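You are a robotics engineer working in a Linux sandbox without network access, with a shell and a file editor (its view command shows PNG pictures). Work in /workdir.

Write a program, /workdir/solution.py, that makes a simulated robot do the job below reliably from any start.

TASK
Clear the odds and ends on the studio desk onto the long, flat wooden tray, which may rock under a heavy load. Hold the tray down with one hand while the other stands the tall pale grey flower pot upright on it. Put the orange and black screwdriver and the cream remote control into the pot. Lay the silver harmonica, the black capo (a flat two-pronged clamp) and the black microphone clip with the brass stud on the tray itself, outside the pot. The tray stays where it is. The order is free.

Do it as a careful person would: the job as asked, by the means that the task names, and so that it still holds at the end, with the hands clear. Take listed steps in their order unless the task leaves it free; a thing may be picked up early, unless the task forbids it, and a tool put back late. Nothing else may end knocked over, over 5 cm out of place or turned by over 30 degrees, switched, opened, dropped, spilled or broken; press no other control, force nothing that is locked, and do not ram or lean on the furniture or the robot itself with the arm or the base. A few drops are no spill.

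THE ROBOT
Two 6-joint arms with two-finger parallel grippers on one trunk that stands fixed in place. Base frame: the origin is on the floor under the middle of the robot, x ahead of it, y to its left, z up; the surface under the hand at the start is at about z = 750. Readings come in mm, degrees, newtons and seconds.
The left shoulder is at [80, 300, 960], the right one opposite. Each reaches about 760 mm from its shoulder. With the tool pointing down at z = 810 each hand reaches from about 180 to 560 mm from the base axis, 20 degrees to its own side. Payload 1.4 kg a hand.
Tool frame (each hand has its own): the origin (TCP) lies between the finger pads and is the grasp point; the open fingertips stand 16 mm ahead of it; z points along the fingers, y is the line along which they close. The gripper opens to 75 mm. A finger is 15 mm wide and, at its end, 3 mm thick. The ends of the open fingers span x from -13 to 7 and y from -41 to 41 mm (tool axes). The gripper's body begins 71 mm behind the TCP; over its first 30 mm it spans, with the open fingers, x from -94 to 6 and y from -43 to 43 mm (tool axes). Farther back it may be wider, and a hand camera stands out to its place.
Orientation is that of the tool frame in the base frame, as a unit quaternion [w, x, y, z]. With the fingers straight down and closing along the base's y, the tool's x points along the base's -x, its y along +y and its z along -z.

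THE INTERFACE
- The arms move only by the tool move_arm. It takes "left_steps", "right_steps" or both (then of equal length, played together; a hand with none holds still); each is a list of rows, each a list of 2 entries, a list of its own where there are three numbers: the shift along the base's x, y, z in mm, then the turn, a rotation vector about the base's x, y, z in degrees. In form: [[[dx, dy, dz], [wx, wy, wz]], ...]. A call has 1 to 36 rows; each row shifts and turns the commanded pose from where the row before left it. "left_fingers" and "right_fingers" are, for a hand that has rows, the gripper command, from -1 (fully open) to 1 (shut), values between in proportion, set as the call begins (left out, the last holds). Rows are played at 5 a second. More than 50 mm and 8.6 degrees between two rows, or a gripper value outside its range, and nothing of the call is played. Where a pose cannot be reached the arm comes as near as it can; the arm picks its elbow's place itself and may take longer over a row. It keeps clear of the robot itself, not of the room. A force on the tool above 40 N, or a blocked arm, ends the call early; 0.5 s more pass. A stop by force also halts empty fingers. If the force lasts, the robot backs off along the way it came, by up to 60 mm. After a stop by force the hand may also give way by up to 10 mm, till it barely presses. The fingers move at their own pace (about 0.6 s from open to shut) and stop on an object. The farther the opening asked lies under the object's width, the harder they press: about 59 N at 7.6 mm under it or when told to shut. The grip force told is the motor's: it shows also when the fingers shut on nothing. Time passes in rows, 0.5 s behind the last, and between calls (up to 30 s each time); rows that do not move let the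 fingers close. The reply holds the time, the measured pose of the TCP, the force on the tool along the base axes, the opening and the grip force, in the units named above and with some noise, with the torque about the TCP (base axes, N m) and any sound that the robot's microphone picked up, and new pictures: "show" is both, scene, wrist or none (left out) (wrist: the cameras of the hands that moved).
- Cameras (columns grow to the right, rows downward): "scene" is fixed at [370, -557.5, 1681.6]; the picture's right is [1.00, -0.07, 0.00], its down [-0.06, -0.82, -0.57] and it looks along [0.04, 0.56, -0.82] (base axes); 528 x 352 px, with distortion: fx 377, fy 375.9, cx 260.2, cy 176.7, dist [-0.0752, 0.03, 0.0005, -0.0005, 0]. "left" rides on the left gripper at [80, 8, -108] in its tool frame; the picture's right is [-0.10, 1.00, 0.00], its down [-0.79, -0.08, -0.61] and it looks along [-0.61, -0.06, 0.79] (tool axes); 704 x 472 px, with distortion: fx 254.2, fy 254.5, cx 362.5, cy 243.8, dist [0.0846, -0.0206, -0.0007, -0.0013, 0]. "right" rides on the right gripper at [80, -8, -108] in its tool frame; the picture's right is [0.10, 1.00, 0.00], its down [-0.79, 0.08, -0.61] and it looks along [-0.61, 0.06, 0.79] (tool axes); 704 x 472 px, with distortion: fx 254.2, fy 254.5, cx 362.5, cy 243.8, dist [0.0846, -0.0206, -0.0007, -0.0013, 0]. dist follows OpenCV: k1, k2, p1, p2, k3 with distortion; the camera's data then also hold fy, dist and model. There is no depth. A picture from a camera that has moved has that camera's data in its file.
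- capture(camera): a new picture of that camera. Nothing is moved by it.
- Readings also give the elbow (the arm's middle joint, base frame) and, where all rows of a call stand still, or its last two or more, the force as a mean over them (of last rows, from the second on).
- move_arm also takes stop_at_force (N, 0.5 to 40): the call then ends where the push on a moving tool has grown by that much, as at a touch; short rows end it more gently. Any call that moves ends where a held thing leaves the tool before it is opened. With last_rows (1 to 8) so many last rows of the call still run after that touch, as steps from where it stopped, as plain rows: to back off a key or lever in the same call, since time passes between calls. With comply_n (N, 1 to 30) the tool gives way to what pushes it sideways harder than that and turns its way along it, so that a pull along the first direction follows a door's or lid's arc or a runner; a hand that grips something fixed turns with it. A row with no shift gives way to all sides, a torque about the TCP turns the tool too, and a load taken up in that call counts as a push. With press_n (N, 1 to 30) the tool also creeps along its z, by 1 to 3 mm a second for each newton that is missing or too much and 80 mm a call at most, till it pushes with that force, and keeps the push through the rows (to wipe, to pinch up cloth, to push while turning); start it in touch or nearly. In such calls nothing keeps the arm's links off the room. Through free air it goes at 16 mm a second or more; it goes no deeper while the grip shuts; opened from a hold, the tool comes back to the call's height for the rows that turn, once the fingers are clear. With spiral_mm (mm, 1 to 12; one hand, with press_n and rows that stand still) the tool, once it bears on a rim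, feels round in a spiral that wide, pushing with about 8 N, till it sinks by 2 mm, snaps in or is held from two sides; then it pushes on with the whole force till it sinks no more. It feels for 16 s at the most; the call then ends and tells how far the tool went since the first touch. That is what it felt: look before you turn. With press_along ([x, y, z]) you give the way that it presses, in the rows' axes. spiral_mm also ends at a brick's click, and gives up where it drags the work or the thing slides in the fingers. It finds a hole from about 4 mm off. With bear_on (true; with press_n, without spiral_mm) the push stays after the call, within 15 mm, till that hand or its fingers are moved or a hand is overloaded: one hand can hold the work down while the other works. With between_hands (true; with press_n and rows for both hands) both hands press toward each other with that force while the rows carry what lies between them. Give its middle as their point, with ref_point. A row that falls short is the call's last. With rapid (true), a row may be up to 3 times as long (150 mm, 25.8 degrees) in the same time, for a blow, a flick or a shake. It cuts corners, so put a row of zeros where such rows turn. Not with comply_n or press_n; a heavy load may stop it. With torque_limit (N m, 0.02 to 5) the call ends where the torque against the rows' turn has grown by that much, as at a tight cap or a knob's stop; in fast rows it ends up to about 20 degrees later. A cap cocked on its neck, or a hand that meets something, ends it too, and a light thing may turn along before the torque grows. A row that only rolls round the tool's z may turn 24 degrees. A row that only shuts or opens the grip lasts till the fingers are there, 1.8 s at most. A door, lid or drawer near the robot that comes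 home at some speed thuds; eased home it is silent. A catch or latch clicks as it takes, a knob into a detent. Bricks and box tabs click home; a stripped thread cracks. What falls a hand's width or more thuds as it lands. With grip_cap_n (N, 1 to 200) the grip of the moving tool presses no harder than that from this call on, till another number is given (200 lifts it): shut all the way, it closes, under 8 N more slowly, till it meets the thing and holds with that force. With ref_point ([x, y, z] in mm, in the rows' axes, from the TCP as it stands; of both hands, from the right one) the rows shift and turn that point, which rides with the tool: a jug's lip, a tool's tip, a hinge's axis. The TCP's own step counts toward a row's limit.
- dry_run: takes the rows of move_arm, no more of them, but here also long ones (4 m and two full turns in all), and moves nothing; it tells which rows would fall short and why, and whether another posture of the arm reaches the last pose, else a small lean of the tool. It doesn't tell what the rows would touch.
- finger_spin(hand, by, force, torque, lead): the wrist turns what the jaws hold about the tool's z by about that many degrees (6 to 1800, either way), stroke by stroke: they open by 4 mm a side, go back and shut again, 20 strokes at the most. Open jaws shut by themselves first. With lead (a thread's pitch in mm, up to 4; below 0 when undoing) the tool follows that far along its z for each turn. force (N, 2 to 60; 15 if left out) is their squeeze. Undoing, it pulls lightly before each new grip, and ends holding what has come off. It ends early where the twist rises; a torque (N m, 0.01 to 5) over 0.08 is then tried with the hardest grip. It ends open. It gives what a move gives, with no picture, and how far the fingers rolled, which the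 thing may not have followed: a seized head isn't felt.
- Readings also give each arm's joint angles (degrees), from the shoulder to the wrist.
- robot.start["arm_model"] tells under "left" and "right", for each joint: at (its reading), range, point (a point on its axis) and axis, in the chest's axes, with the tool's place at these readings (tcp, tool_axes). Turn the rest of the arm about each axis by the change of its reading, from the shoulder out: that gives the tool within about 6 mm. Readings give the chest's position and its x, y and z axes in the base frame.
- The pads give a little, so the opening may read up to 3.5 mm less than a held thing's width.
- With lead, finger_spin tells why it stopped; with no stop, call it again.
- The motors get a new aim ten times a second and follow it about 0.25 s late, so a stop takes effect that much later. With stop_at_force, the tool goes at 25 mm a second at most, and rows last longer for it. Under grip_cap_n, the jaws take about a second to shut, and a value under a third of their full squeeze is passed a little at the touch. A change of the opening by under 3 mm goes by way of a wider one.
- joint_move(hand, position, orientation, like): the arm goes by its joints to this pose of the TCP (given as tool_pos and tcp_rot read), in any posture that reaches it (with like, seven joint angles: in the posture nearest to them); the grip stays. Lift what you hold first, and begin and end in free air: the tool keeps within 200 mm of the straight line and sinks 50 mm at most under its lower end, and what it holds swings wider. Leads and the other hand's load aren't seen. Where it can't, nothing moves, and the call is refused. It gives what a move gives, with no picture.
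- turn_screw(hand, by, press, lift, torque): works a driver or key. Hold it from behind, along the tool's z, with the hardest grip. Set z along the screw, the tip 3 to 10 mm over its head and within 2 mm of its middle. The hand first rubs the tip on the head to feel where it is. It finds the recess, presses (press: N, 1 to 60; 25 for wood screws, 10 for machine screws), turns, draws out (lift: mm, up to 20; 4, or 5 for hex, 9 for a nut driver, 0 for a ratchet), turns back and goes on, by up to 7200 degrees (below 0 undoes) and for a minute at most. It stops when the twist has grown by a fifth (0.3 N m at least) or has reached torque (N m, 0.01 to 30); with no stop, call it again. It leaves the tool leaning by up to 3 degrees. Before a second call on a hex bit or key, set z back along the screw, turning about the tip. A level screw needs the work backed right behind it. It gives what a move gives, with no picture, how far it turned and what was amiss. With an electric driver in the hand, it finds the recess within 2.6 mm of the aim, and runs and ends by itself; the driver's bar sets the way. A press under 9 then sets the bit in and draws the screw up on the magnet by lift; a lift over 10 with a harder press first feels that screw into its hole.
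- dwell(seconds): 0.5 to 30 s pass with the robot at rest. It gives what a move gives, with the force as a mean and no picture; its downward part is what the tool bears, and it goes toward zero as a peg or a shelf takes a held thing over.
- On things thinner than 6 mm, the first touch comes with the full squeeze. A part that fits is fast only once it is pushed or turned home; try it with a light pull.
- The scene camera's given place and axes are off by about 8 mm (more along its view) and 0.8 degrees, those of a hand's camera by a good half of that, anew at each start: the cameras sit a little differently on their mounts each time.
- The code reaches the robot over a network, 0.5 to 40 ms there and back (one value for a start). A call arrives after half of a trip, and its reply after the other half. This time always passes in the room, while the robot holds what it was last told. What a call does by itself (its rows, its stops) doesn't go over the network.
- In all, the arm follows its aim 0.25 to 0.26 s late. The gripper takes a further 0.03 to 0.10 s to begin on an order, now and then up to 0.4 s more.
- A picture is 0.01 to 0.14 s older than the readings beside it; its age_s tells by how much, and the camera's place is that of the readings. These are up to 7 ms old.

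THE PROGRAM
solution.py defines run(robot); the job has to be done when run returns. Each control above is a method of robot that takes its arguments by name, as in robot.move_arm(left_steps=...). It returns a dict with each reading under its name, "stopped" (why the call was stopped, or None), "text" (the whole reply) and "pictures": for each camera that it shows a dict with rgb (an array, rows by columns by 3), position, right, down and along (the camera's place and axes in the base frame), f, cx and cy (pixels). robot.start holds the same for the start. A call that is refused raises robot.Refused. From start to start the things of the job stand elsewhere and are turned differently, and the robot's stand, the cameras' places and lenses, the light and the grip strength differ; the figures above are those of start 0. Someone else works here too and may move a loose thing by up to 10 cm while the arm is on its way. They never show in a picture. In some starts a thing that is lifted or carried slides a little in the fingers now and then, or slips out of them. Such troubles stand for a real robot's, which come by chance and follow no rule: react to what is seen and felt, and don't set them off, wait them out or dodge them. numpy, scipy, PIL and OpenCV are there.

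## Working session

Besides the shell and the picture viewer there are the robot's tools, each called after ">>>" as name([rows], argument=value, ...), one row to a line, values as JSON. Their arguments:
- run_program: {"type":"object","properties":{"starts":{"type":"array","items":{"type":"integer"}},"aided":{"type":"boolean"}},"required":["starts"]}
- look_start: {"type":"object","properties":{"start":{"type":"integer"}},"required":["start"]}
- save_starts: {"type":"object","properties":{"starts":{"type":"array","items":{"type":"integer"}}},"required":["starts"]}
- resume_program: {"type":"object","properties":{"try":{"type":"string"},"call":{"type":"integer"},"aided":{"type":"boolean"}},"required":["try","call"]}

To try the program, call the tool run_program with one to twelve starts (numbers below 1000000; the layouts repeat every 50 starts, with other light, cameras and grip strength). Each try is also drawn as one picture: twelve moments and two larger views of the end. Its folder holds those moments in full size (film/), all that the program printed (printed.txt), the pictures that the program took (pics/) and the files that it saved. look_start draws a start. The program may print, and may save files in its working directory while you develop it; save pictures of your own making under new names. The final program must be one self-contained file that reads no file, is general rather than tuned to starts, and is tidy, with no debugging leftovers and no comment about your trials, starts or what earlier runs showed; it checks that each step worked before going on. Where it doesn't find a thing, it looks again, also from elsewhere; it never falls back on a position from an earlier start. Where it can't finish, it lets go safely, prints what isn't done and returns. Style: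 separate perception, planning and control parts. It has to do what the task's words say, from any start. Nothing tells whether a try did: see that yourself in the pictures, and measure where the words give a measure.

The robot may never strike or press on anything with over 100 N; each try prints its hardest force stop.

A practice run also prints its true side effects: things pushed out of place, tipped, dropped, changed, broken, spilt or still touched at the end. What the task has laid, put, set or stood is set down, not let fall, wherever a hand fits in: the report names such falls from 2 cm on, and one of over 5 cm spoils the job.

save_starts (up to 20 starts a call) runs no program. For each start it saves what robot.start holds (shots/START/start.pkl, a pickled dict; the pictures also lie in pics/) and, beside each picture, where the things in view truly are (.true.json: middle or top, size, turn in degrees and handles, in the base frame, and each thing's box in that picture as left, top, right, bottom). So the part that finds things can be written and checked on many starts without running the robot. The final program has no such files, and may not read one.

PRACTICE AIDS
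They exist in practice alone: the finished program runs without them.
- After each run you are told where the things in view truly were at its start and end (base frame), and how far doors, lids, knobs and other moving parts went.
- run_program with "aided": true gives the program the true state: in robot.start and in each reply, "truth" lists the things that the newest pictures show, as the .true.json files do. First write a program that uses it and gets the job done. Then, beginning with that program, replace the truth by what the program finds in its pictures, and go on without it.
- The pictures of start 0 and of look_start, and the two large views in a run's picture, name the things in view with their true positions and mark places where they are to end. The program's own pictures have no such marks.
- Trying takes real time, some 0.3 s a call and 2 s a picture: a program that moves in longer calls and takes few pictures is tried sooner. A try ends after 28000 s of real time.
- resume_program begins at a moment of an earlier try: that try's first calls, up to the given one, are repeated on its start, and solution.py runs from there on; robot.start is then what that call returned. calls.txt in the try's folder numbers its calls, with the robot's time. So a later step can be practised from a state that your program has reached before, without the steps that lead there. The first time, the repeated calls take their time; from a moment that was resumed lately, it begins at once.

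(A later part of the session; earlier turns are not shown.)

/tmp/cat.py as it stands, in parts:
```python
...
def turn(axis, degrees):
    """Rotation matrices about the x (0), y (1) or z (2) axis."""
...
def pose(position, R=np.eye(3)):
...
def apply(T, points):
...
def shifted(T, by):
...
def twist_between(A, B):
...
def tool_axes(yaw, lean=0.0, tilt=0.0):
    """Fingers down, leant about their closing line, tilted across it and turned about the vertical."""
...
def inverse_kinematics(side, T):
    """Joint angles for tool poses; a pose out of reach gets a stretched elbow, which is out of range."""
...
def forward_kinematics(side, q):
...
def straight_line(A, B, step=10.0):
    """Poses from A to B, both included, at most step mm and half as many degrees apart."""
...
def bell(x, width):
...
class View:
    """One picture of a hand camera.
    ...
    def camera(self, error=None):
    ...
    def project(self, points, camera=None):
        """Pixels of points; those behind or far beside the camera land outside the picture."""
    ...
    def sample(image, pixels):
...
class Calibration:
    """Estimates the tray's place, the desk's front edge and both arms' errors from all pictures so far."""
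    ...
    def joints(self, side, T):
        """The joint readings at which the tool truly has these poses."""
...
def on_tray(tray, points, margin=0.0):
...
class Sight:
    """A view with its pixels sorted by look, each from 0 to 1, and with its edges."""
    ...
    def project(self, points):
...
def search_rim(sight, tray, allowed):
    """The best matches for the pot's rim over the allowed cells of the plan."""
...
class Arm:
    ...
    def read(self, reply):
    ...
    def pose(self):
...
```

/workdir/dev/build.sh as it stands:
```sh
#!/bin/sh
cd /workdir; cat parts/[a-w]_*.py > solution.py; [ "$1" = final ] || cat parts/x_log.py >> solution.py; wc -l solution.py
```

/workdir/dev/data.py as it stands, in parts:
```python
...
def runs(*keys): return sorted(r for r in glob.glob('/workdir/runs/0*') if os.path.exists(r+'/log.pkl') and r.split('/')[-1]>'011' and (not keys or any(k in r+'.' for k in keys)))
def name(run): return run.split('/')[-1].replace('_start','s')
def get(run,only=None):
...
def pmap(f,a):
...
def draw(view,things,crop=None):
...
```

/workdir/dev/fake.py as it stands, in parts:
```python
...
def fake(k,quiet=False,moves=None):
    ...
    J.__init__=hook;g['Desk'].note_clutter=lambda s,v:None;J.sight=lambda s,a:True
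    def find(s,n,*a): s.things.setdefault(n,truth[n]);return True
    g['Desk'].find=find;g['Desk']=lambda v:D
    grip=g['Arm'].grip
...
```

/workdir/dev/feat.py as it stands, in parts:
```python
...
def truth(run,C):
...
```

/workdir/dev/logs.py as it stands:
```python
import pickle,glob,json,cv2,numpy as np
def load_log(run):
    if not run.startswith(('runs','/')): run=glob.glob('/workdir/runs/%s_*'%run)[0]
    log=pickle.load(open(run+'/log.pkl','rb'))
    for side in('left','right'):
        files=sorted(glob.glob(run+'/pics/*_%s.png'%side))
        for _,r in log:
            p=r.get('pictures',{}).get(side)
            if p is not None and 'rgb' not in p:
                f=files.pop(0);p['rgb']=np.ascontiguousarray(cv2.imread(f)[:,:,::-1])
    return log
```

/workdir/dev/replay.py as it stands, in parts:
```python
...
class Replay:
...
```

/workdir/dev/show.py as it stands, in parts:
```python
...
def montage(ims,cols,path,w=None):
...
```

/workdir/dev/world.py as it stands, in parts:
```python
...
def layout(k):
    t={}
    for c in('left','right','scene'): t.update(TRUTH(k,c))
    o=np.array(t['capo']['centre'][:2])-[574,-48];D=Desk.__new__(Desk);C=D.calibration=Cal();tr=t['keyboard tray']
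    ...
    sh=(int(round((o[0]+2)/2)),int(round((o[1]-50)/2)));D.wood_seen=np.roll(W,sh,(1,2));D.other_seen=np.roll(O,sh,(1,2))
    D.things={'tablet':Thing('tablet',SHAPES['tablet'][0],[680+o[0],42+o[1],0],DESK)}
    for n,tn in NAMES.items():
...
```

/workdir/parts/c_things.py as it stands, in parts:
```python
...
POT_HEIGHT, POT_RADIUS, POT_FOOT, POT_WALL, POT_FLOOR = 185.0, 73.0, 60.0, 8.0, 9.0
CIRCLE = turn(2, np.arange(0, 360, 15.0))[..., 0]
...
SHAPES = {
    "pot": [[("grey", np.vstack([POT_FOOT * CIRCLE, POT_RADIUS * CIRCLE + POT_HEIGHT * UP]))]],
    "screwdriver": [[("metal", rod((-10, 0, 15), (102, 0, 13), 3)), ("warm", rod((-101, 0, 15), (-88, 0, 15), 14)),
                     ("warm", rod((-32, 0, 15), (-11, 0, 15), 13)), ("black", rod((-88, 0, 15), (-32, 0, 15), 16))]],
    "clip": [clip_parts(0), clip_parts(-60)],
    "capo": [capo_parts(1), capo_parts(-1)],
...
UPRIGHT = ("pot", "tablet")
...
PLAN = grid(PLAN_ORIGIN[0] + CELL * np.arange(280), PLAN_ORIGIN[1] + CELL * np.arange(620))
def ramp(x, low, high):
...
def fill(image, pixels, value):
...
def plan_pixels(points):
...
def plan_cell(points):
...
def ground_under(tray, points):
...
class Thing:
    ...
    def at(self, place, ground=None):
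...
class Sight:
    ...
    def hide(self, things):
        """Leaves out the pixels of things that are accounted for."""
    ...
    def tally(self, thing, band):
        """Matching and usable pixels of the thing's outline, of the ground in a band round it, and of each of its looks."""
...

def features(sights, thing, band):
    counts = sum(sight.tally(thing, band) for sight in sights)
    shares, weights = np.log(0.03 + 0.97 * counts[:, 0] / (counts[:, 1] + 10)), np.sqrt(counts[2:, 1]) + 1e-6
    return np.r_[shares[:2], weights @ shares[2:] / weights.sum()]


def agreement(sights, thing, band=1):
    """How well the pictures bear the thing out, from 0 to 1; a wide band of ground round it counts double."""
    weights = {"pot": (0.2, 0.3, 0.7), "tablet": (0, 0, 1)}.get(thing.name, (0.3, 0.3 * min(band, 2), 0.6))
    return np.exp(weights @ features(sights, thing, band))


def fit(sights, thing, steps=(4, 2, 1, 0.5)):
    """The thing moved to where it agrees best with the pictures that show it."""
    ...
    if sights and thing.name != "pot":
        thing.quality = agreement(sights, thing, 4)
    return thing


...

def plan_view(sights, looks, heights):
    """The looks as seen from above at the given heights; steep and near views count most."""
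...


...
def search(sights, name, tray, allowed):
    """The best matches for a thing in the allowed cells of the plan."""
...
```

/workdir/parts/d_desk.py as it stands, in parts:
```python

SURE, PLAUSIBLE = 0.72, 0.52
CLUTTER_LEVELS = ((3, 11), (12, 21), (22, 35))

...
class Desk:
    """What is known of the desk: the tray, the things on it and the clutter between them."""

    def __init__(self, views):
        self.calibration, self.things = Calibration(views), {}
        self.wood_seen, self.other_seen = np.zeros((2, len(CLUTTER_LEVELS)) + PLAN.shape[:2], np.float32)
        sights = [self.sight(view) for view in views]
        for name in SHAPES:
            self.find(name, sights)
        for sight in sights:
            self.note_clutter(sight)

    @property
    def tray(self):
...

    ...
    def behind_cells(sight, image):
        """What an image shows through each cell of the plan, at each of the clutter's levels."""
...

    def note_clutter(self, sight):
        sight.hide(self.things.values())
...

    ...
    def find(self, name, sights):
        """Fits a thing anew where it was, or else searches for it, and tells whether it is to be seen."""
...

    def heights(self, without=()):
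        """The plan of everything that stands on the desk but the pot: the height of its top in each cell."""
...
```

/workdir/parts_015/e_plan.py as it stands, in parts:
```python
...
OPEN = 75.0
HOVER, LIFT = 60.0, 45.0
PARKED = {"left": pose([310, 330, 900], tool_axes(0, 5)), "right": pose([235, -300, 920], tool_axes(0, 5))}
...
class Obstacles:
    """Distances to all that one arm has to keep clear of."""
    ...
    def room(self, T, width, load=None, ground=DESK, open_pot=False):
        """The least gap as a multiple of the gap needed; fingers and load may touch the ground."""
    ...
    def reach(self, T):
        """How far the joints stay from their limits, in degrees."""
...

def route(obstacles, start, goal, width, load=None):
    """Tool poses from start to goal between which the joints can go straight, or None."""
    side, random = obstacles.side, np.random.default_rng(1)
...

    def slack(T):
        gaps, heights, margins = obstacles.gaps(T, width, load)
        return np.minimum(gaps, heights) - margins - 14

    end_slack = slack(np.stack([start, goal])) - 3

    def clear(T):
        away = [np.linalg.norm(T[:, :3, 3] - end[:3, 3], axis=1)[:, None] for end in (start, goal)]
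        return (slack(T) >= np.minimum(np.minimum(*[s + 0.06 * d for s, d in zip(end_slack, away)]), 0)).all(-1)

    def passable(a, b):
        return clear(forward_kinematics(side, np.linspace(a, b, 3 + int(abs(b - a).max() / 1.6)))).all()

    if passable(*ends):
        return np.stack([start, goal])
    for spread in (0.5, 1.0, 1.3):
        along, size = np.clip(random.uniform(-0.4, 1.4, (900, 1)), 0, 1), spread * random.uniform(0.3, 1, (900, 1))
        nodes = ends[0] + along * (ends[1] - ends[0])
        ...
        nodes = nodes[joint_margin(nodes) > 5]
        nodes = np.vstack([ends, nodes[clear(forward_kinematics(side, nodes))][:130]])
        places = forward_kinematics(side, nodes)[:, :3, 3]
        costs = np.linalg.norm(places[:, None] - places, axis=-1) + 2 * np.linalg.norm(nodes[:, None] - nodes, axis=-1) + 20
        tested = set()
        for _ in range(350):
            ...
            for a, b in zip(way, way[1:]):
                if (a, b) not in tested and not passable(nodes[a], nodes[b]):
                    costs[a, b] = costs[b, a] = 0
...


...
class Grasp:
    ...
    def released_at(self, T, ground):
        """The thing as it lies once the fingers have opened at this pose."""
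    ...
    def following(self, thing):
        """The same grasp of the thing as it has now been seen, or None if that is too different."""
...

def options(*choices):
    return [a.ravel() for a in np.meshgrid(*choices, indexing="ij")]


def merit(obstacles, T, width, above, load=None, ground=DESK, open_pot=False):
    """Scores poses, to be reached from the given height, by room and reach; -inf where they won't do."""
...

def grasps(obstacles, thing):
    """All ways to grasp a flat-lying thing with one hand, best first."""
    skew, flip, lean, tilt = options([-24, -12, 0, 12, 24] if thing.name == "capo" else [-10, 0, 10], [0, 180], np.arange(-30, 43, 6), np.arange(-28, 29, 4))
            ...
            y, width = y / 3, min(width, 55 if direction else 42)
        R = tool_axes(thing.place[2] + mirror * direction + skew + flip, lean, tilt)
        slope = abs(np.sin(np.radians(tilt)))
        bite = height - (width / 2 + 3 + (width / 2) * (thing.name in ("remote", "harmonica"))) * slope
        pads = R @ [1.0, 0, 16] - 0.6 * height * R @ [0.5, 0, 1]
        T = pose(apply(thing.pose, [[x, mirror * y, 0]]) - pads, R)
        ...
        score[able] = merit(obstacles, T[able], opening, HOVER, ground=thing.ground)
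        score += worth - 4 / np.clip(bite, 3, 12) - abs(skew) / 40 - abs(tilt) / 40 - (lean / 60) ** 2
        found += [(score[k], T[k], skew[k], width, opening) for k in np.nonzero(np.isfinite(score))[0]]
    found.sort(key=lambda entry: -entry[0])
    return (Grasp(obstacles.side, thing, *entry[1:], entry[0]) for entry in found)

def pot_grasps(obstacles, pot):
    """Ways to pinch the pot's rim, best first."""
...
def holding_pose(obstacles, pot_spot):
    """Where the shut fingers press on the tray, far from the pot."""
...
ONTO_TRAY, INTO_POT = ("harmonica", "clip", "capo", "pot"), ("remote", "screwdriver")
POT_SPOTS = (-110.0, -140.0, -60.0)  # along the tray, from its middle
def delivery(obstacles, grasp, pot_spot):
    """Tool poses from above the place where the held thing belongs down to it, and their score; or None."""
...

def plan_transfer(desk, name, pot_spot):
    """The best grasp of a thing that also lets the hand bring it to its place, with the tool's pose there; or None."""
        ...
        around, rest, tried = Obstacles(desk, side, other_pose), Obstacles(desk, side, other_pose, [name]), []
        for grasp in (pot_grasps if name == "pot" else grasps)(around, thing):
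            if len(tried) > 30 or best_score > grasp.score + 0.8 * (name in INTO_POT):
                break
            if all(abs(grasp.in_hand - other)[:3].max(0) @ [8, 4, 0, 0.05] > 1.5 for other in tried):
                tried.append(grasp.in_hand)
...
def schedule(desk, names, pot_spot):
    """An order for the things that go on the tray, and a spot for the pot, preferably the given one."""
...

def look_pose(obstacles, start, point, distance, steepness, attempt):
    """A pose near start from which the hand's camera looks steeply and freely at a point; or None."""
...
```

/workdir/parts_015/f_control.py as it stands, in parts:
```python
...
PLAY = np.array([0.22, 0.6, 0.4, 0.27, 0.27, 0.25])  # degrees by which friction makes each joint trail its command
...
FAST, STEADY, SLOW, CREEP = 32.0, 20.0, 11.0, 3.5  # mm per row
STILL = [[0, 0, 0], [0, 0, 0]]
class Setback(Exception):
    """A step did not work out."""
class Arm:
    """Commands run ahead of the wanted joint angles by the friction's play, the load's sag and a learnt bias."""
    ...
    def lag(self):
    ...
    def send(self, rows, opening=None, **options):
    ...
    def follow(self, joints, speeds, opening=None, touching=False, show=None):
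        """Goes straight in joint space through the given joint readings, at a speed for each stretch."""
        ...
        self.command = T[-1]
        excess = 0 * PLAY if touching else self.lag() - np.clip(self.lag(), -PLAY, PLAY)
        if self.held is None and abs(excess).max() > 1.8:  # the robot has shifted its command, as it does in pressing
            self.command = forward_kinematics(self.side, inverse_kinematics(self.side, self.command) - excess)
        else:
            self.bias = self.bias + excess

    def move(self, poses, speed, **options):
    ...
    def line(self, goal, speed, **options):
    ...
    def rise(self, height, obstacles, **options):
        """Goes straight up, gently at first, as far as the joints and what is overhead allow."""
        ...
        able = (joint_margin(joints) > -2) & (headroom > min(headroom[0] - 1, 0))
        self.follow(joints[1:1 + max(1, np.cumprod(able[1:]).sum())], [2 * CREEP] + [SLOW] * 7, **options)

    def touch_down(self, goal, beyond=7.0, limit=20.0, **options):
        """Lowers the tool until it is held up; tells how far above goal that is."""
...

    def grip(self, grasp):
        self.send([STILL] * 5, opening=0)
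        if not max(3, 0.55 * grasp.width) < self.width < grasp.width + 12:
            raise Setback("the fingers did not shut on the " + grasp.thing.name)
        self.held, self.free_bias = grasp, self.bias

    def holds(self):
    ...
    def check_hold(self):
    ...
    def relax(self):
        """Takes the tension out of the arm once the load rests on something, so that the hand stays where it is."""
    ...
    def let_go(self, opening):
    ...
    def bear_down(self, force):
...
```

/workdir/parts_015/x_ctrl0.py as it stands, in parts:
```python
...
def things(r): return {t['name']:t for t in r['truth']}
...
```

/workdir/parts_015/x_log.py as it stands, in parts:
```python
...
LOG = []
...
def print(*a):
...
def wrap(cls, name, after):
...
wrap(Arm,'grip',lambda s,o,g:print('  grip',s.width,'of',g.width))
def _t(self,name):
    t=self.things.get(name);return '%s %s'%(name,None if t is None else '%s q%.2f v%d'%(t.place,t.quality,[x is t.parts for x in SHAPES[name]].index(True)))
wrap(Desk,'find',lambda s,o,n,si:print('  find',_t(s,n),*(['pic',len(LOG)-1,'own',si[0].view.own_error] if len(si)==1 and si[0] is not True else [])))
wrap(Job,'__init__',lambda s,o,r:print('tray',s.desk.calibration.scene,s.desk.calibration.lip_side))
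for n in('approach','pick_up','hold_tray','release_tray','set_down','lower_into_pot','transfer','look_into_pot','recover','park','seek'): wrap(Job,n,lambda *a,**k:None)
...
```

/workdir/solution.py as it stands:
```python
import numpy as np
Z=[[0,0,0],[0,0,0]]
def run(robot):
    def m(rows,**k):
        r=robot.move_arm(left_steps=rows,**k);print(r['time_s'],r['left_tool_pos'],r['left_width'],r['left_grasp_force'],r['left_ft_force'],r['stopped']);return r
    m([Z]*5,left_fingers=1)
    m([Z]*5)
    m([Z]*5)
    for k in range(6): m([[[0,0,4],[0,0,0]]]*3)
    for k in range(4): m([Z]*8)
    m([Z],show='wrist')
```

```bash
cd /workdir/dev && export OMP_NUM_THREADS=1 OPENBLAS_NUM_THREADS=1 && cat > inpot0.py <<'EOF'
from data import *
def one(run):
    C,V=get(run,lambda k,i,t:t=='look_into_pot');out=[]
    for v in V:
        s=Sight(v,v.tray,C.scene[3]);p=max(search_rim(s,v.tray,on_tray(v.tray,PLAN)),key=lambda t:t.quality)
        px=v.project(p.solids[0]);m=px[24:].mean(0);M=np.array([[1,0,130-m[0]],[0,1,130-m[1]]])
        im=cv2.warpAffine(draw(v,[p]),M,(260,260));out.append(lab(im,'%s %d %.2f'%(name(run),v.index,p.quality)))
        print(name(run),v.index,v.side,v.camera()[:3,3]-p.pose[:3,3],v.project(p.pose[None,:3,3]))
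    return out
if __name__=='__main__': montage(sum(pmap(one,runs()),[]),6,'/workdir/pics/v.png')
EOF
python inpot0.py
```

```text
015s44 81 right [ -5.6577016   -6.21438895 340.28092307] [[294.59832877 101.02080682]]
015s44 96 right [ -7.7153825   -7.81896683 337.35704534] [[303.87615289  98.81817094]]
```

View /workdir/pics/v.png

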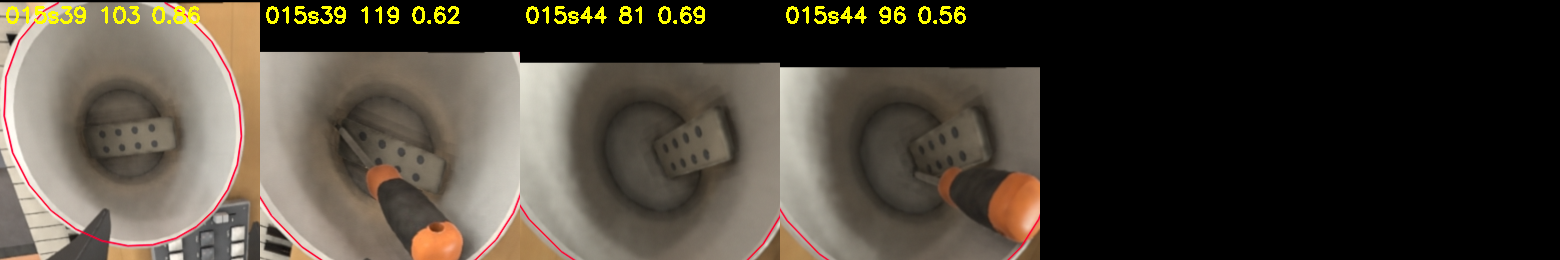

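```bash
cd /workdir/dev && export OMP_NUM_THREADS=1 OPENBLAS_NUM_THREADS=1 && cat > r10.py <<'EOF'
import sys,pickle,numpy as np
from replay import *
run='/workdir/runs/015_start10';file=run+'/solution.py'
g={'__name__':'sol'};exec(compile(open(file).read(),file,'exec'),g);rt=g['route'];g['print']=lambda *a:None
def route(ob,start,goal,width,load=None):
    w=rt(ob,start,goal,width,load)
    if w is None and R.k>=31:
        print(R.k,ob.side,g['describe'](start),g['describe'](goal),width,g['inverse_kinematics'](ob.side,np.stack([start,goal])))
        gaps,h,m=ob.gaps(np.stack([start,goal]),width);s=np.minimum(gaps,h)-m-14
        for e in s: k=np.argsort(e)[:6];print(k-len(e),e[k])
        pickle.dump((ob.layers,ob.centres,ob.radii,ob.pot.place,start,goal,width),open('/tmp/r10.pkl','wb'));raise End
    return w
g['route']=route;R=Replay(load_log(run),33)
try: g['run'](R)
except End: pass
EOF
python r10.py
```

```text
31 right [561 -63 857 y76 l5 t-12] [532 -21 882 y101 l-4 t-18] 75.0 [[ 29.9  75.1  13.8  78.6  94.2 -47.4]
 [ 38.1  62.3  35.7  67.6 101.7 -64.4]]
[-39 -59 -20  -1 -75 -40] [-8.1 -2.2 -2.2 -0.8  2.6  3.8]
[  -1   -2  -59  -75  -87 -103] [36.9 60.1 68.4 69.3 69.8 70.3]
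```

```bash
cd /workdir && python - <<'EOF'
import re
def sub(f,a,b,n=1):
    s=open(f).read();assert s.count(a)>=1,(f,a);open(f,'w').write(s.replace(a,b) if n==0 else s.replace(a,b,n))
# ---------------- things
f='parts/c_things.py'
sub(f,'''def features(sights, thing, band):
    counts = sum(sight.tally(thing, band) for sight in sights)
    shares, weights = np.log(0.03 + 0.97 * counts[:, 0] / (counts[:, 1] + 10)), np.sqrt(counts[2:, 1]) + 1e-6
    return np.r_[shares[:2], weights @ shares[2:] / weights.sum()]


def agreement(sights, thing, band=1):
    """How well the pictures bear the thing out, from 0 to 1; a wide band of ground round it counts double."""
    weights = {"pot": (0.2, 0.3, 0.7), "tablet": (0, 0, 1)}.get(thing.name, (0.3, 0.3 * min(band, 2), 0.6))
    return np.exp(weights @ features(sights, thing, band))
''','''def agreement(sights, thing, band=1):
    """How well the pictures bear the thing out, from 0 to 1; a wide band of ground round it counts double."""
    counts = sum(sight.tally(thing, band) for sight in sights)
    shares, sizes = np.log(0.03 + 0.97 * counts[:, 0] / (counts[:, 1] + 10)), np.sqrt(counts[2:, 1]) + 1e-6
    weights = {"pot": (0.2, 0.3, 0.7), "tablet": (0, 0, 1)}.get(thing.name, (0.3, 0.3 * min(band, 2), 0.6))
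    return np.exp(weights @ np.r_[shares[:2], sizes @ shares[2:] / sizes.sum()])
''')
sub(f,'''        thing.quality = agreement(sights, thing, 4)
''','''        thing.quality = agreement(sights, thing, 4) * max(share for share, _ in seen) ** 0.3
''')
sub(f,'''def plan_view(''','''def pot_contents(sight, pot):
    """Measures of what lies in the pot: the share of orange in its mouth, and of edges that cross its round inside."""
    circle = turn(2, np.arange(0, 360, 1.5))[..., 0]
    levels = [(radius, POT_FLOOR) for radius in range(12, 52, 4)] + [(52 + height / 16, height) for height in range(14, 110, 8)]
    rings = sight.project(apply(pot.pose, np.concatenate([radius * circle + height * UP for radius, height in levels]))).reshape(len(levels), -1, 2)
    along = np.roll(rings, 1, 1) - np.roll(rings, -1, 1)
    along *= 1.5 / np.linalg.norm(along, axis=-1, keepdims=True)
    steps = abs(View.sample(sight.view.light, rings + along) - View.sample(sight.view.light, rings - along))
    mouth = sight.project(apply(pot.pose, np.concatenate([radius * circle + POT_HEIGHT * UP for radius in range(4, 66, 4)])))
    return (View.sample(sight.looks["warm"] * sight.view.usable, mouth).mean(),
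            (ramp(steps, 0.06, 0.12) * (View.sample(sight.view.usable, rings) > 0.9)).mean())


def plan_view(''')
# ---------------- desk
f='parts/d_desk.py'
sub(f,'''SURE, PLAUSIBLE = 0.72, 0.52
''','''# The agreement from which a match is taken at once; DOUBT less will do where no look shows a better one.
SURE = {"pot": 0.58, "screwdriver": 0.54, "clip": 0.62, "capo": 0.63, "remote": 0.66, "harmonica": 0.61, "tablet": 0.6}
DOUBT = 0.08
''')
sub(f,'''    """What is known of the desk: the tray, the things on it and the clutter between them."""

    def __init__(self, views):
        self.calibration, self.things = Calibration(views), {}
''','''    """What is known of the desk: the tray, the things on it and the clutter between them.

    A thing that is lost stays in things at its likeliest place, so that the arms keep clear of that.
    """

    def __init__(self, views):
        self.calibration, self.things, self.lost = Calibration(views), {}, set()
''')
sub(f,'''        for name in SHAPES:
            self.find(name, sights)
''','''        for name in SHAPES:
            thing = self.match(name, sights)
            if not self.accept(thing):
                self.things[name] = thing
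''')
s=open(f).read();a=s.index('    def note_clutter');b=s.index('    def heights')
s=s[:a]+'''    def found(self, but=None):
        return [thing for name, thing in self.things.items() if name != but and name not in self.lost]

    def note_clutter(self, sight):
        sight.hide(self.found())
        self.other_seen = np.maximum(self.other_seen, self.behind_cells(sight, 1 - sight.looks["wood"]))

    def likelihood(self, name):
        """For each cell, how likely a thing is there: on the desk, not amid something much wider, and on wood if it has moved."""
        cells = (PLAN[..., 0] > self.front) & (PLAN[..., 0] < self.front + 400) & (abs(PLAN[..., 1] - self.tray[1]) < 560)
        covered = ((self.wood_seen[0] < 0.6) & ~on_tray(self.tray, PLAN)).astype(np.uint8)
        bulky = cv2.morphologyEx(covered, cv2.MORPH_OPEN, cv2.getStructuringElement(cv2.MORPH_ELLIPSE, (35, 35)))
        weights = cells * (1 - 0.15 * bulky * (name not in UPRIGHT))
        if name in self.things and self.things[name].quality > SURE[name]:
            far = np.linalg.norm(PLAN[..., :2] - self.things[name].place[:2], axis=-1) > 160
            weights = weights * (1 - 0.15 * far * covered)
        return weights

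    def match(self, name, sights):
        """A thing at the place that suits the pictures best: near where it was, or else anywhere."""
        known, weights, found = self.things.get(name), self.likelihood(name), []
        for sight in sights:
            sight.hide(self.found(name))
        if name == "pot" and len(sights) == 1:
            found = search_rim(sights[0], self.tray, weights > 0)
        else:
            if known is not None:
                found = [fit(sights, known, (6, 3, 1.5, 0.7))]
            if known is None or name in self.lost or found[0].quality < SURE[name] + 0.04:
                found += search(sights, name, self.tray, weights > 0)
        for thing in found:
            if known is None or np.linalg.norm(thing.place[:2] - known.place[:2]) > 15:
                thing.quality *= weights[plan_cell(thing.place)]
        return max(found, key=lambda thing: thing.quality)

    def accept(self, thing, doubt=0.0):
        """Takes a match for the thing's place if it is good enough, or else counts the thing as lost."""
        if thing.quality < SURE[thing.name] - doubt:
            self.lost.add(thing.name)
            return False
        self.lost.discard(thing.name)
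        self.things[thing.name] = thing
        for layer in self.other_seen:
            for solid in thing.solids:
                fill(layer, plan_pixels(solid[:, None] + 6 * CIRCLE[::3]).reshape(-1, 2), 0)
        return True

    def anchor(self):
        return np.array([self.front, self.tray[1] + 52 if "tablet" in self.lost else self.things["tablet"].place[1], 0])

'''+s[b:]
open(f,'w').write(s)
# ---------------- plan
f='parts/e_plan.py'
sub(f,'''        return np.minimum(gaps, heights) - margins - 14

    end_slack = slack(np.stack([start, goal])) - 3

    def clear(T):
        away = [np.linalg.norm(T[:, :3, 3] - end[:3, 3], axis=1)[:, None] for end in (start, goal)]
        return (slack(T) >= np.minimum(np.minimum(*[s + 0.06 * d for s, d in zip(end_slack, away)]), 0)).all(-1)

    def passable(a, b):
        return clear(forward_kinematics(side, np.linspace(a, b, 3 + int(abs(b - a).max() / 1.6)))).all()

    if passable(*ends):
        return np.stack([start, goal])
    for spread in (0.5, 1.0, 1.3):
''','''        return np.minimum(gaps, heights) - margins

    end_slack = slack(forward_kinematics(side, ends)) - 3

    def clear(T, spare):
        away = [np.linalg.norm(T[:, :3, 3] - end[:3, 3], axis=1)[:, None] for end in (start, goal)]
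        return (slack(T) >= np.minimum(np.minimum(*[s + 0.06 * d for s, d in zip(end_slack, away)]), spare)).all(-1)

    def passable(a, b, spare):
        return clear(forward_kinematics(side, np.linspace(a, b, 3 + int(abs(b - a).max() / 1.6))), spare).all()

    if passable(*ends, 14):
        return np.stack([start, goal])
    for spread, spare in ((0.5, 14), (1.0, 14), (1.3, 14), (0.25, 8), (0.8, 5))[:5 if urgent else 3]:
''')
sub(f,'''def route(obstacles, start, goal, width, load=None):
    """Tool poses from start to goal between which the joints can go straight, or None."""''','''def route(obstacles, start, goal, width, load=None, urgent=False):
    """Tool poses from start to goal between which the joints can go straight, or None; a load is kept low."""''')
sub(f,'nodes[clear(forward_kinematics(side, nodes))]','nodes[clear(forward_kinematics(side, nodes), spare)]')
sub(f,'''        costs = np.linalg.norm(places[:, None] - places, axis=-1) + 2 * np.linalg.norm(nodes[:, None] - nodes, axis=-1) + 20
''','''        too_high = np.maximum(places[:, 2] - places[:2, 2].max(), 0) * (load is not None)
        costs = np.linalg.norm(places[:, None] - places, axis=-1) + 2 * np.linalg.norm(nodes[:, None] - nodes, axis=-1) + 20 + 2 * too_high
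''')
sub(f,'not passable(nodes[a], nodes[b]):','not passable(nodes[a], nodes[b], spare):')
sub(f,'''def options(''','''def unlikeness(in_hand, other):
    """How differently a thing lies in the hand; 1 is about 7 degrees or 20 mm."""
    return abs(in_hand - other)[..., :3, :].max(-2) @ [8, 4, 0, 0.05]


def options(''')
sub(f,'''def grasps(obstacles, thing):
    """All ways to grasp a flat-lying thing with one hand, best first."""''','''def grasps(obstacles, thing, failed):
    """All ways to grasp a flat-lying thing with one hand, best first; those like a failed one rank lower."""''')
sub(f,'''        R = tool_axes(thing.place[2] + mirror * direction + skew + flip, lean, tilt)
''','''        yaw = thing.place[2] + mirror * direction + skew + flip
        R = tool_axes(yaw, lean, tilt)
''')
sub(f,'0.6 * height * R @ [0.5, 0, 1]','0.6 * height * tool_axes(yaw, lean) @ [0.5, 0, 1]')
sub(f,'''(lean / 60) ** 2
''','''(lean / 60) ** 2
        score -= sum(0.5 * bell(unlikeness(np.linalg.inv(T) @ thing.pose, grasp.in_hand), 3) for grasp in failed)
''')
sub(f,'def plan_transfer(desk, name, pot_spot):','def plan_transfer(desk, name, pot_spot, failed=()):')
sub(f,'''(pot_grasps if name == "pot" else grasps)(around, thing):''','''pot_grasps(around, thing) if name == "pot" else grasps(around, thing, failed):''')
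sub(f,'abs(grasp.in_hand - other)[:3].max(0) @ [8, 4, 0, 0.05] > 1.5','unlikeness(grasp.in_hand, other) > 1.5')
s=open(f).read();a=s.index('def look_pose')
s=s[:a]+'''def look_pose(obstacles, start, point, radius, distance, steepness, attempt):
    """A pose near start from which the hand's camera looks steeply and freely at a level disc; or None."""
    side, random, n = obstacles.side, np.random.default_rng(attempt), 2500
    mount = obstacles.desk.calibration.mounts[side]
    R = tool_axes(random.uniform(-120, 120, n), random.uniform(-32, 55, n), random.uniform(-20, 20, n))
    rays = np.c_[random.uniform(-0.3, 0.3, n), random.uniform(-0.55, -0.2, n), np.ones(n)]
    rays = (R @ mount[:3, :3] @ rays[..., None])[..., 0] / np.linalg.norm(rays, axis=1, keepdims=True)
    T = pose(point - distance * random.uniform(0.9, 1.25, (n, 1)) * rays - R @ mount[:3, 3], R)
    right, down, depth = np.moveaxis(apply(np.linalg.inv(T @ mount), point + radius * CIRCLE), -1, 0)
    in_picture = ((abs(right) < 1.2 * depth) & (down > -0.85 * depth) & (down < 0.12 * depth)).mean(1)
    score = merit(obstacles, T, OPEN, 0) + 3 * in_picture - steepness * rays[:, 2] + attempt * random.random(n)
    score -= np.linalg.norm(inverse_kinematics(side, T) - inverse_kinematics(side, start), axis=1) / 120
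    able = np.nonzero(np.isfinite(score) & (T[:, 2, 3] > max(DESK + 70, point[2] + 40)))[0]
    able = able[obstacles.room(T[able], OPEN) > 2.5]
    if obstacles.pot is not None and np.linalg.norm(point[:2] - obstacles.pot.place[:2]) > POT_RADIUS:
        able = able[obstacles.distance(point - np.arange(70, distance, 20)[:, None] * rays[able, None]).min(1) > 20]
    return T[able[np.argmax(score[able])]] if len(able) else None
'''
open(f,'w').write(s)
# ---------------- control
f='parts/f_control.py'
sub(f,'''        excess = 0 * PLAY if touching else self.lag() - np.clip(self.lag(), -PLAY, PLAY)
        if self.held is None and abs(excess).max() > 1.8:  # the robot has shifted its command, as it does in pressing
            self.command = forward_kinematics(self.side, inverse_kinematics(self.side, self.command) - excess)
        else:
            self.bias = self.bias + excess
''','''        if not touching:
            self.bias = self.bias + self.lag() - np.clip(self.lag(), -PLAY, PLAY)
''')
sub(f,'''        self.follow(joints[1:1 + max(1, np.cumprod(able[1:]).sum())], [2 * CREEP] + [SLOW] * 7, **options)
''','''        last = max(1, np.cumprod(able[1:]).sum())
        self.follow(joints[1:1 + last], [2 * CREEP] + [SLOW] * 7, **options)
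        return poses[last]
''')
sub(f,'''    def grip(self, grasp):
        self.send(''','''    def grip(self, grasp):
        """Shuts the fingers, with no more push on the ground than keeps the lower one down on it."""
        if grasp.thing.name != "pot":
            sink = 1.5 + abs(grasp.pose[2, 1]) * (grasp.opening - grasp.width) / 2
            self.line(shifted(self.pose, -sink * UP), CREEP, touching=True)
        self.send(''')
s=open(f).read()+'''
    def lift_off(self, obstacles):
        """Bearing down has lowered the command; by how much shows when the hand is lifted."""
        goal = self.rise(HOVER, obstacles, touching=True)
        self.command = shifted(self.command, (self.pose - goal)[2, 3] * UP)
        self.rise(20, obstacles)
'''
open(f,'w').write(s)
EOF
cat > parts/g_task.py <<'EOF'


# =============================================================================
# The job
# =============================================================================

# Tool readings (place, yaw, lean) high above the desk from which the hand cameras see all of it.
SURVEY = {"left": [([370, 130, 950], -20, 0), ([460, 60, 990], -32, 22), ([500, 240, 940], -8, 14)],
          "right": [([370, -130, 950], 20, 0), ([460, -80, 990], 30, 22), ([470, -270, 990], 4, 22)]}
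HOLDING_FORCE = 8.0
MAX_SETBACKS = 8  # for each thing
ORANGE_SHARE, EDGE_SHARE = 0.012, 0.012  # what the screwdriver and the remote add to a look into the pot, at the least


class Job:
    def __init__(self, robot):
        self.arms = {side: Arm(robot, side) for side in SIGN}
        self.setbacks, self.failed = dict.fromkeys(ONTO_TRAY + INTO_POT, 0), {name: [] for name in ONTO_TRAY + INTO_POT}
        self.laid, self.in_pot, self.pot_edges = set(), set(), None
        self.pot_spot, self.holder, self.engaged = POT_SPOTS[0], None, {}
        views = [View(robot.start, side) for side in SIGN]
        for side, arm in self.arms.items():
            for place, yaw, lean in SURVEY[side]:
                way = straight_line(arm.reading, pose(place, tool_axes(yaw, lean)), 60)[1:]
                arm.follow(inverse_kinematics(side, way), [FAST] * len(way), show="wrist")
                views.append(View(arm.reply, side))
        self.desk = Desk(views)
        for arm in self.arms.values():
            arm.calibration = self.desk.calibration

    # ---- getting about

    def obstacles(self, arm):
        return Obstacles(self.desk, arm.side, self.arms[OTHER[arm.side]].pose)

    def travel(self, arm, goal, opening=None, **options):
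        held = arm.held
        way = route(self.obstacles(arm), arm.pose, goal, max(arm.width, opening or 0), held and held.load, urgent=True)
        if way is None:
            raise Setback("there is no free way for the " + arm.side + " arm")
        arm.move(way[1:], FAST if held is None else SLOW if held.thing.name == "pot" else STEADY, opening=opening, **options)

    def park(self, arm):
        if arm is not self.holder and np.linalg.norm(twist_between(arm.pose, PARKED[arm.side])) > 25:
            self.travel(arm, PARKED[arm.side])

    def withdraw(self, arm):
        arm.rise(HOVER, self.obstacles(arm))
        self.engaged.pop(arm, None)

    # ---- looking

    def sight(self, arm):
        """Takes in the picture of the arm's last move."""
        view = View(arm.reply, arm.side)
        self.desk.calibration.add(view)
        return self.desk.sight(view)

    def confirm(self, name, sight):
        return self.desk.accept(self.desk.match(name, [sight]), DOUBT)

    def look_at(self, point, radius, distance, attempt, steepness=4):
        """A picture of the place round a point by the nearest hand that can take one, or None."""
        for side in sorted(SIGN, key=lambda side: -SIGN[side] * point[1]):
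            arm = self.arms[side]
            goal = look_pose(Obstacles(self.desk, side), arm.pose, point, radius, distance, steepness, attempt)
            if goal is not None:
                self.park(self.arms[OTHER[side]])
                self.travel(arm, goal, OPEN, show="wrist")
                return self.sight(arm)
        return None

    def look_into_pot(self, expected=None):
        """Checks the pot's place from straight above, and notes what has come into it."""
        for attempt in range(2):
            sight = self.look_at(self.desk.things["pot"].pose[:3, 3] + POT_HEIGHT * UP, POT_RADIUS, 185, attempt, 25)
            if sight and self.confirm("pot", sight):
                orange, edges = pot_contents(sight, self.desk.things["pot"])
                if orange > ORANGE_SHARE and "screwdriver" not in self.in_pot:
                    self.note_in_pot("screwdriver")
                elif expected == "remote" and edges > (self.pot_edges or 0) + EDGE_SHARE:
                    self.note_in_pot("remote")
                if expected is None or expected in self.in_pot:
                    self.pot_edges = edges
                    return

    def note_in_pot(self, name):
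        self.in_pot.add(name)
        self.desk.things.pop(name, None)
        self.desk.lost.discard(name)

    def seek(self, name):
        """Looks over the desk for a lost thing, beginning at its likeliest place."""
        desk, best = self.desk, None
        first = desk.things[name].place[:2]
        spots = [np.array([desk.front + x, desk.tray[1] + y]) for x in (80, 240) for y in (-360, -180, 0, 160, 320)]
        height, radius, distance = (DESK + POT_HEIGHT, 120, 220) if name == "pot" else (DESK, 110, 260)
        for count, spot in enumerate([first, first] + sorted(spots, key=lambda spot: np.linalg.norm(spot - first))):
            sight = self.look_at(np.r_[spot, height], radius, distance, self.setbacks[name] + (count == 1))
            if sight:
                best = max(filter(None, [best, desk.match(name, [sight])]), key=lambda thing: thing.quality)
                if desk.accept(best):
                    return
        if not (best and desk.accept(best, DOUBT)):
            self.setbacks[name] += 3
            raise Setback("the " + name + " is nowhere to be seen")

    # ---- handling

    def approach(self, name):
        """Brings a hand over a thing, and gives the grasp that fits the picture from there."""
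        for _ in range(4):
            grasp, _ = plan_transfer(self.desk, name, self.pot_spot, self.failed[name]) or (None, None)
            if grasp is None:
                raise Setback("no hand can take the " + name + " to its place")
            arm, other = self.arms[grasp.side], self.arms[OTHER[grasp.side]]
            if name != "pot":
                self.park(other)
            elif self.holder is not other:
                self.release_tray()
                self.park(arm)
                self.hold_tray(other)
            self.travel(arm, shifted(grasp.pose, HOVER * UP), max(grasp.opening, 50), show="wrist")
            sight = self.sight(arm)
            if not self.confirm(name, sight):
                raise Setback("the " + name + " is no longer where it was")
            self.desk.note_clutter(sight)
            grasp, obstacles = grasp.following(self.desk.things[name]), self.obstacles(arm)
            if grasp and obstacles.reach(grasp.pose[None]) > -1 and obstacles.room(grasp.pose, grasp.opening, None, grasp.thing.ground, True) > 0.7:
                return arm, grasp
        raise Setback("the " + name + " does not keep still")

    def pick_up(self, arm, grasp):
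        name = grasp.thing.name
        self.engaged[arm] = grasp
        self.laid.discard(name)
        if name == "pot":
            arm.line(grasp.pose, SLOW, opening=grasp.opening, touching=True)
            above = arm.pose[2, 3] - grasp.pose[2, 3]
        else:
            above = arm.touch_down(grasp.pose, opening=grasp.opening)
        if above > 9:
            raise Setback("the fingers met something on the way down to the " + name)
        arm.grip(grasp)
        del self.desk.things[name]
        arm.rise(LIFT, self.obstacles(arm))
        arm.check_hold()

    def hold_tray(self, arm):
        goal = holding_pose(Obstacles(self.desk, arm.side), self.pot_spot)
        if goal is None:
            raise Setback("there is no room to hold the tray")
        self.travel(arm, shifted(goal, HOVER * UP), 0)
        self.holder = arm
        if abs(arm.touch_down(goal)) > 9:
            raise Setback("the holding hand is not on the tray")
        arm.bear_down(HOLDING_FORCE)

    def release_tray(self):
        if self.holder is not None:
            self.holder.lift_off(self.obstacles(self.holder))
            self.holder = None

    def set_down(self, arm, goal, ground):
        """Lowers the held thing until the surface bears it, and lets go."""
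        grasp = arm.held
        above = arm.touch_down(goal, limit=32)
        arm.check_hold()
        if above > 22:
            raise Setback("the " + grasp.thing.name + " is caught on something")
        self.desk.things[grasp.thing.name] = grasp.released_at(arm.pose, ground)
        arm.relax()
        arm.let_go(min(grasp.opening, grasp.width + (36 if grasp.thing.name == "pot" else 22)))
        self.withdraw(arm)

    def lower_into_pot(self, arm, way):
        """Goes down in stages, since the thing may come to stand on what is in the pot already."""
        grasp, pot = arm.held, self.desk.things["pot"]
        for stage in np.array_split(way, max(2, len(way) // 3)):
            arm.move(stage, SLOW, touching=True)
            if np.linalg.norm((arm.pose - stage[-1])[:3, 3]) > 12:
                arm.follow([arm.q], [2 * CREEP], touching=True)
                break
        arm.check_hold()
        if apply(arm.pose, grasp.load)[:, 2].min() > pot.ground + POT_HEIGHT - 45:
            raise Setback("the " + grasp.thing.name + " is caught on the pot's rim")
        self.lose(grasp, arm)
        arm.let_go(grasp.width + 16)
        self.withdraw(arm)

    def lose(self, grasp, arm):
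        """A thing that has left the hand is lost until a picture shows it."""
        thing = grasp.released_at(arm.pose, DESK)
        self.desk.things[thing.name] = thing.at(thing.place, ground_under(self.desk.tray, thing.place))
        self.desk.lost.add(thing.name)

    def transfer(self, name):
        arm, grasp = self.approach(name)
        self.pick_up(arm, grasp)
        way, _ = delivery(self.obstacles(arm), grasp, self.pot_spot) or (None, None)
        if way is None:
            raise Setback("there is no room for the " + name)
        self.travel(arm, way[0])
        arm.check_hold()
        if name in INTO_POT:
            self.lower_into_pot(arm, way)
            self.look_into_pot(name)
            return
        self.set_down(arm, way[-1], BOARD)
        self.laid.add(name)
        if name == "pot":
            self.release_tray()
            self.look_into_pot()
        else:
            arm.send([STILL] * 2, opening=max(arm.width, 56), show="wrist")
            self.confirm(name, self.sight(arm))

    def free_hand(self, arm, grasp):
        """Puts back what is still held, and lifts the hand clear."""
        name = grasp.thing.name
        if arm.holds():
            arm.rise(LIFT, self.obstacles(arm))
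            self.travel(arm, shifted(grasp.pose, LIFT * UP))
            self.set_down(arm, grasp.pose, grasp.thing.ground)
        else:
            if name not in self.desk.things:
                self.lose(grasp, arm)
            arm.relax()
            arm.let_go(grasp.opening if name == "pot" else max(arm.width + 10, 30))
            self.withdraw(arm)
        self.desk.lost.add(name)

    def recover(self):
        """Frees the hands after a setback."""
        for grasp in self.engaged.values():
            self.failed[grasp.thing.name].append(grasp)
        for _ in range(4):
            try:
                for arm, grasp in list(self.engaged.items()):
                    self.free_hand(arm, grasp)
                return self.release_tray()
            except Setback as setback:
                print("Setback:", setback)

    # ---- the whole

    def is_done(self, name):
        if name in INTO_POT:
            return name in self.in_pot
        if name not in self.laid or name in self.desk.lost:
            return False
        return on_tray(self.desk.tray, self.desk.things[name].place, 45 if name == "pot" else 20)

    def pending(self):
        names = [name for name, count in self.setbacks.items() if not self.is_done(name) and count < MAX_SETBACKS]
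        return names if self.is_done("pot") or "pot" in names else []

    def next_thing(self, names):
        """What is lost comes first, the pot before all; then what goes on the tray, in an order that leaves room for all."""
        lost, for_tray = [name for name in SHAPES if name in names and name in self.desk.lost], [name for name in names if name in ONTO_TRAY]
        if lost or not for_tray:
            return (lost or names)[0]
        order, self.pot_spot = schedule(self.desk, for_tray, self.pot_spot)
        return (order or for_tray)[0]

    def advance(self, name):
        if name not in self.desk.lost:
            return self.transfer(name)
        if name in INTO_POT and self.is_done("pot"):
            self.look_into_pot(name)
        if name in self.desk.lost:
            self.seek(name)

    def work(self):
        while names := self.pending():
            name = self.next_thing(names)
            try:
                self.advance(name)
            except Setback as setback:
                print("Setback:", setback)
                self.setbacks[name] += 1
                self.recover()
        for arm in self.arms.values():
            self.park(arm)


def run(robot):
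    job = Job(robot)
    job.work()
    undone = [name for name in ONTO_TRAY + INTO_POT if not job.is_done(name)]
    print("Not done: " + ", ".join(undone) if undone else "All is done.")
EOF
python - <<'EOF'
f='/workdir/parts/x_log.py';s=open(f).read()
a=s.index('def _t(self,name):');b=s.index("wrap(Job,'__init__'")
s=s[:a]+'''def _t(t): return '%s %s q%.2f v%d'%(t.name,t.place,t.quality,[x is t.parts for x in SHAPES[t.name]].index(True))
wrap(Desk,'match',lambda s,o,n,si:print('  find',_t(o),*(['pic',len(LOG)-1,'own',si[0].view.own_error] if len(si)==1 and si[0] is not True else [])))
_pc=pot_contents
def pot_contents(*a):
    o=_pc(*a);print('  contents %.3f %.3f'%o);return o
'''+s[b:]
open(f,'w').write(s)
EOF
dev/build.sh && python -m pyflakes solution.py 2>/dev/null | head
```

```text
1737 solution.py
```

```bash
cd /workdir && cat > dev/sub.py <<'EOF'
def sub(f,a,b,n=1):
    f='/workdir/parts/'+{'a':'a_geom','b':'b_view','c':'c_things','d':'d_desk','e':'e_plan','f':'f_control','g':'g_task','x':'x_log'}[f]+'.py' if len(f)==1 else f
    s=open(f).read();assert s.count(a)>=1,(f,a);open(f,'w').write(s.replace(a,b) if n==0 else s.replace(a,b,n))
EOF
cd dev && python - <<'EOF'
from sub import sub
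sub('g','MAX_SETBACKS = 8  # for each thing','MAX_ATTEMPTS = 16  # at finding or moving each thing')
sub('g','self.setbacks[name] += 3','self.attempts[name] += 5')
sub('g','                self.setbacks[name] += 1\n                self.recover()\n','''                self.recover()
                self.desk.lost |= {name} & set(self.desk.things)
            self.attempts[name] += 1
''')
sub('g','self.setbacks','self.attempts',0)
sub('g','MAX_SETBACKS','MAX_ATTEMPTS',0)
sub('g','''        for arm in self.arms.values():
            self.park(arm)


def run''','''        for arm in self.arms.values():
            self.try_to(self.park, arm)


def run''')
sub('g','''            try:
                self.advance(name)
            except Setback as setback:
                print("Setback:", setback)
                self.recover()
''','''            if not self.try_to(self.advance, name):
                self.recover()
''')
s=open('/workdir/parts/g_task.py').read();a=s.index('    def free_hand(');b=s.index('    # ---- the whole')
s=s[:a]+'''    def free_hand(self, arm, grasp, anywhere):
        """Puts what is still held back, or else down where it is, and lifts the hand clear."""
        name = grasp.thing.name
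        if arm.holds() and not anywhere:
            arm.rise(LIFT, self.obstacles(arm))
            self.travel(arm, shifted(grasp.pose, LIFT * UP))
            self.set_down(arm, grasp.pose, grasp.thing.ground)
        else:
            if arm.holds():
                arm.sink()
            if name not in self.desk.things:
                self.lose(grasp, arm)
            arm.relax()
            arm.let_go(grasp.opening if name == "pot" else max(arm.width + 12, 30))
            self.withdraw(arm)
        self.desk.lost.add(name)

    def recover(self):
        """Frees the hands after a setback."""
        for arm, grasp in list(self.engaged.items()):
            self.failed[grasp.thing.name].append(grasp)
            any(self.try_to(self.free_hand, arm, grasp, attempt > 1) for attempt in range(5))
        any(self.try_to(self.release_tray) for _ in range(3))

'''+s[b:]
s=s.replace('''    # ---- the whole

''','''    # ---- the whole

    @staticmethod
    def try_to(step, *arguments):
        try:
            step(*arguments)
        except Setback as setback:
            print("Setback:", setback)
            return False
        return True

''')
s=s.replace('''        if apply(arm.pose, grasp.load)[:, 2].min() > pot.ground + POT_HEIGHT - 45:
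            raise''','''        if apply(arm.pose, grasp.load)[:, 2].min() > pot.ground + POT_HEIGHT - 45:
            raise''')
s=s.replace('''        if name in INTO_POT:
            self.lower_into_pot(arm, way)
            self.look_into_pot(name)
            return
''','''        if name in INTO_POT:
            try:
                self.lower_into_pot(arm, way)
            finally:
                if arm.holds():
                    arm.line(way[0], SLOW)
            return self.look_into_pot(name)
''')
open('/workdir/parts/g_task.py','w').write(s)
sub('f','''    def grip(self, grasp):''','''    def sink(self):
        """Lowers the tool step by step until something holds it up."""
        for _ in range(30):
            goal = shifted(self.pose, -16 * UP)
            self.line(goal, SLOW, touching=True)
            if self.pose[2, 3] - goal[2, 3] > 10:
                return

    def grip(self, grasp):''')
sub('/workdir/dev/fake.py','''    def find(s,n,*a): s.things.setdefault(n,truth[n]);return True
    g['Desk'].find=find;g['Desk']=lambda v:D''','''    def match(s,n,*a): t=s.things[n];t.quality=.9;return t
    g['Desk'].match=match;g['Desk']=lambda v:D;D.lost=set();D.other_seen=D.other_seen.copy()
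    g['pot_contents']=lambda s,p:(float('screwdriver' in D.lost),1+float('remote' in D.lost))''')
sub('/workdir/dev/world.py',"    D.things={'tablet'","    D.lost=set();D.things={'tablet'")
EOF
cd .. && dev/build.sh && cd dev && export OMP_NUM_THREADS=1 OPENBLAS_NUM_THREADS=1 && time python fake.py 1 10 36 2>&1 | cut -c1-900
```

```text
1752 solution.py
10 27s harmonica -110.0 left 1.7 w28 o44 skew0 [365 345 769 y-93 l0 t8] 2.1s | clip -110.0 left 2.2 w55 o75 skew0 [500 248 767 y90 l12 t0] 0.8s | capo -110.0 right 1.2 w9 o30 skew0 [554 -61 770 y79 l6 t-16] 0.8s | pot -110.0 right 1.9 w9 o52 skew0 [596 -105 915 y20 l42 t0] 1.1s | remote -110.0 None 2.4s | Setback: no hand can take the remote to its place | screwdriver -110.0 left 2.7 w32 o58 skew0 [577 171 770 y90 l0 t-8] 2.3s | All is done.
36 33s harmonica -110.0 left 2.8 w28 o58 skew0 [435 223 766 y-90 l0 t0] 2.0s | clip -110.0 left 1.7 w52 o75 skew0 [636 217 778 y-100 l0 t20] 0.9s | capo -110.0 right 1.1 w9 o30 skew0 [604 -112 771 y79 l12 t-16] 0.8s | pot -110.0 right 1.7 w9 o52 skew0 [658 -287 915 y-10 l42 t0] 0.9s | remote -110.0 right 3.0 w34 o60 skew0 [435 -327 767 y90 l12 t0] 5.1s | screwdriver -110.0 left 2.3 w32 o58 skew0 [625 122 773 y90 l-6 t-16] 2.7s | All is done.
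real	0m35.913s
user	0m57.250s
sys	0m2.505s
```

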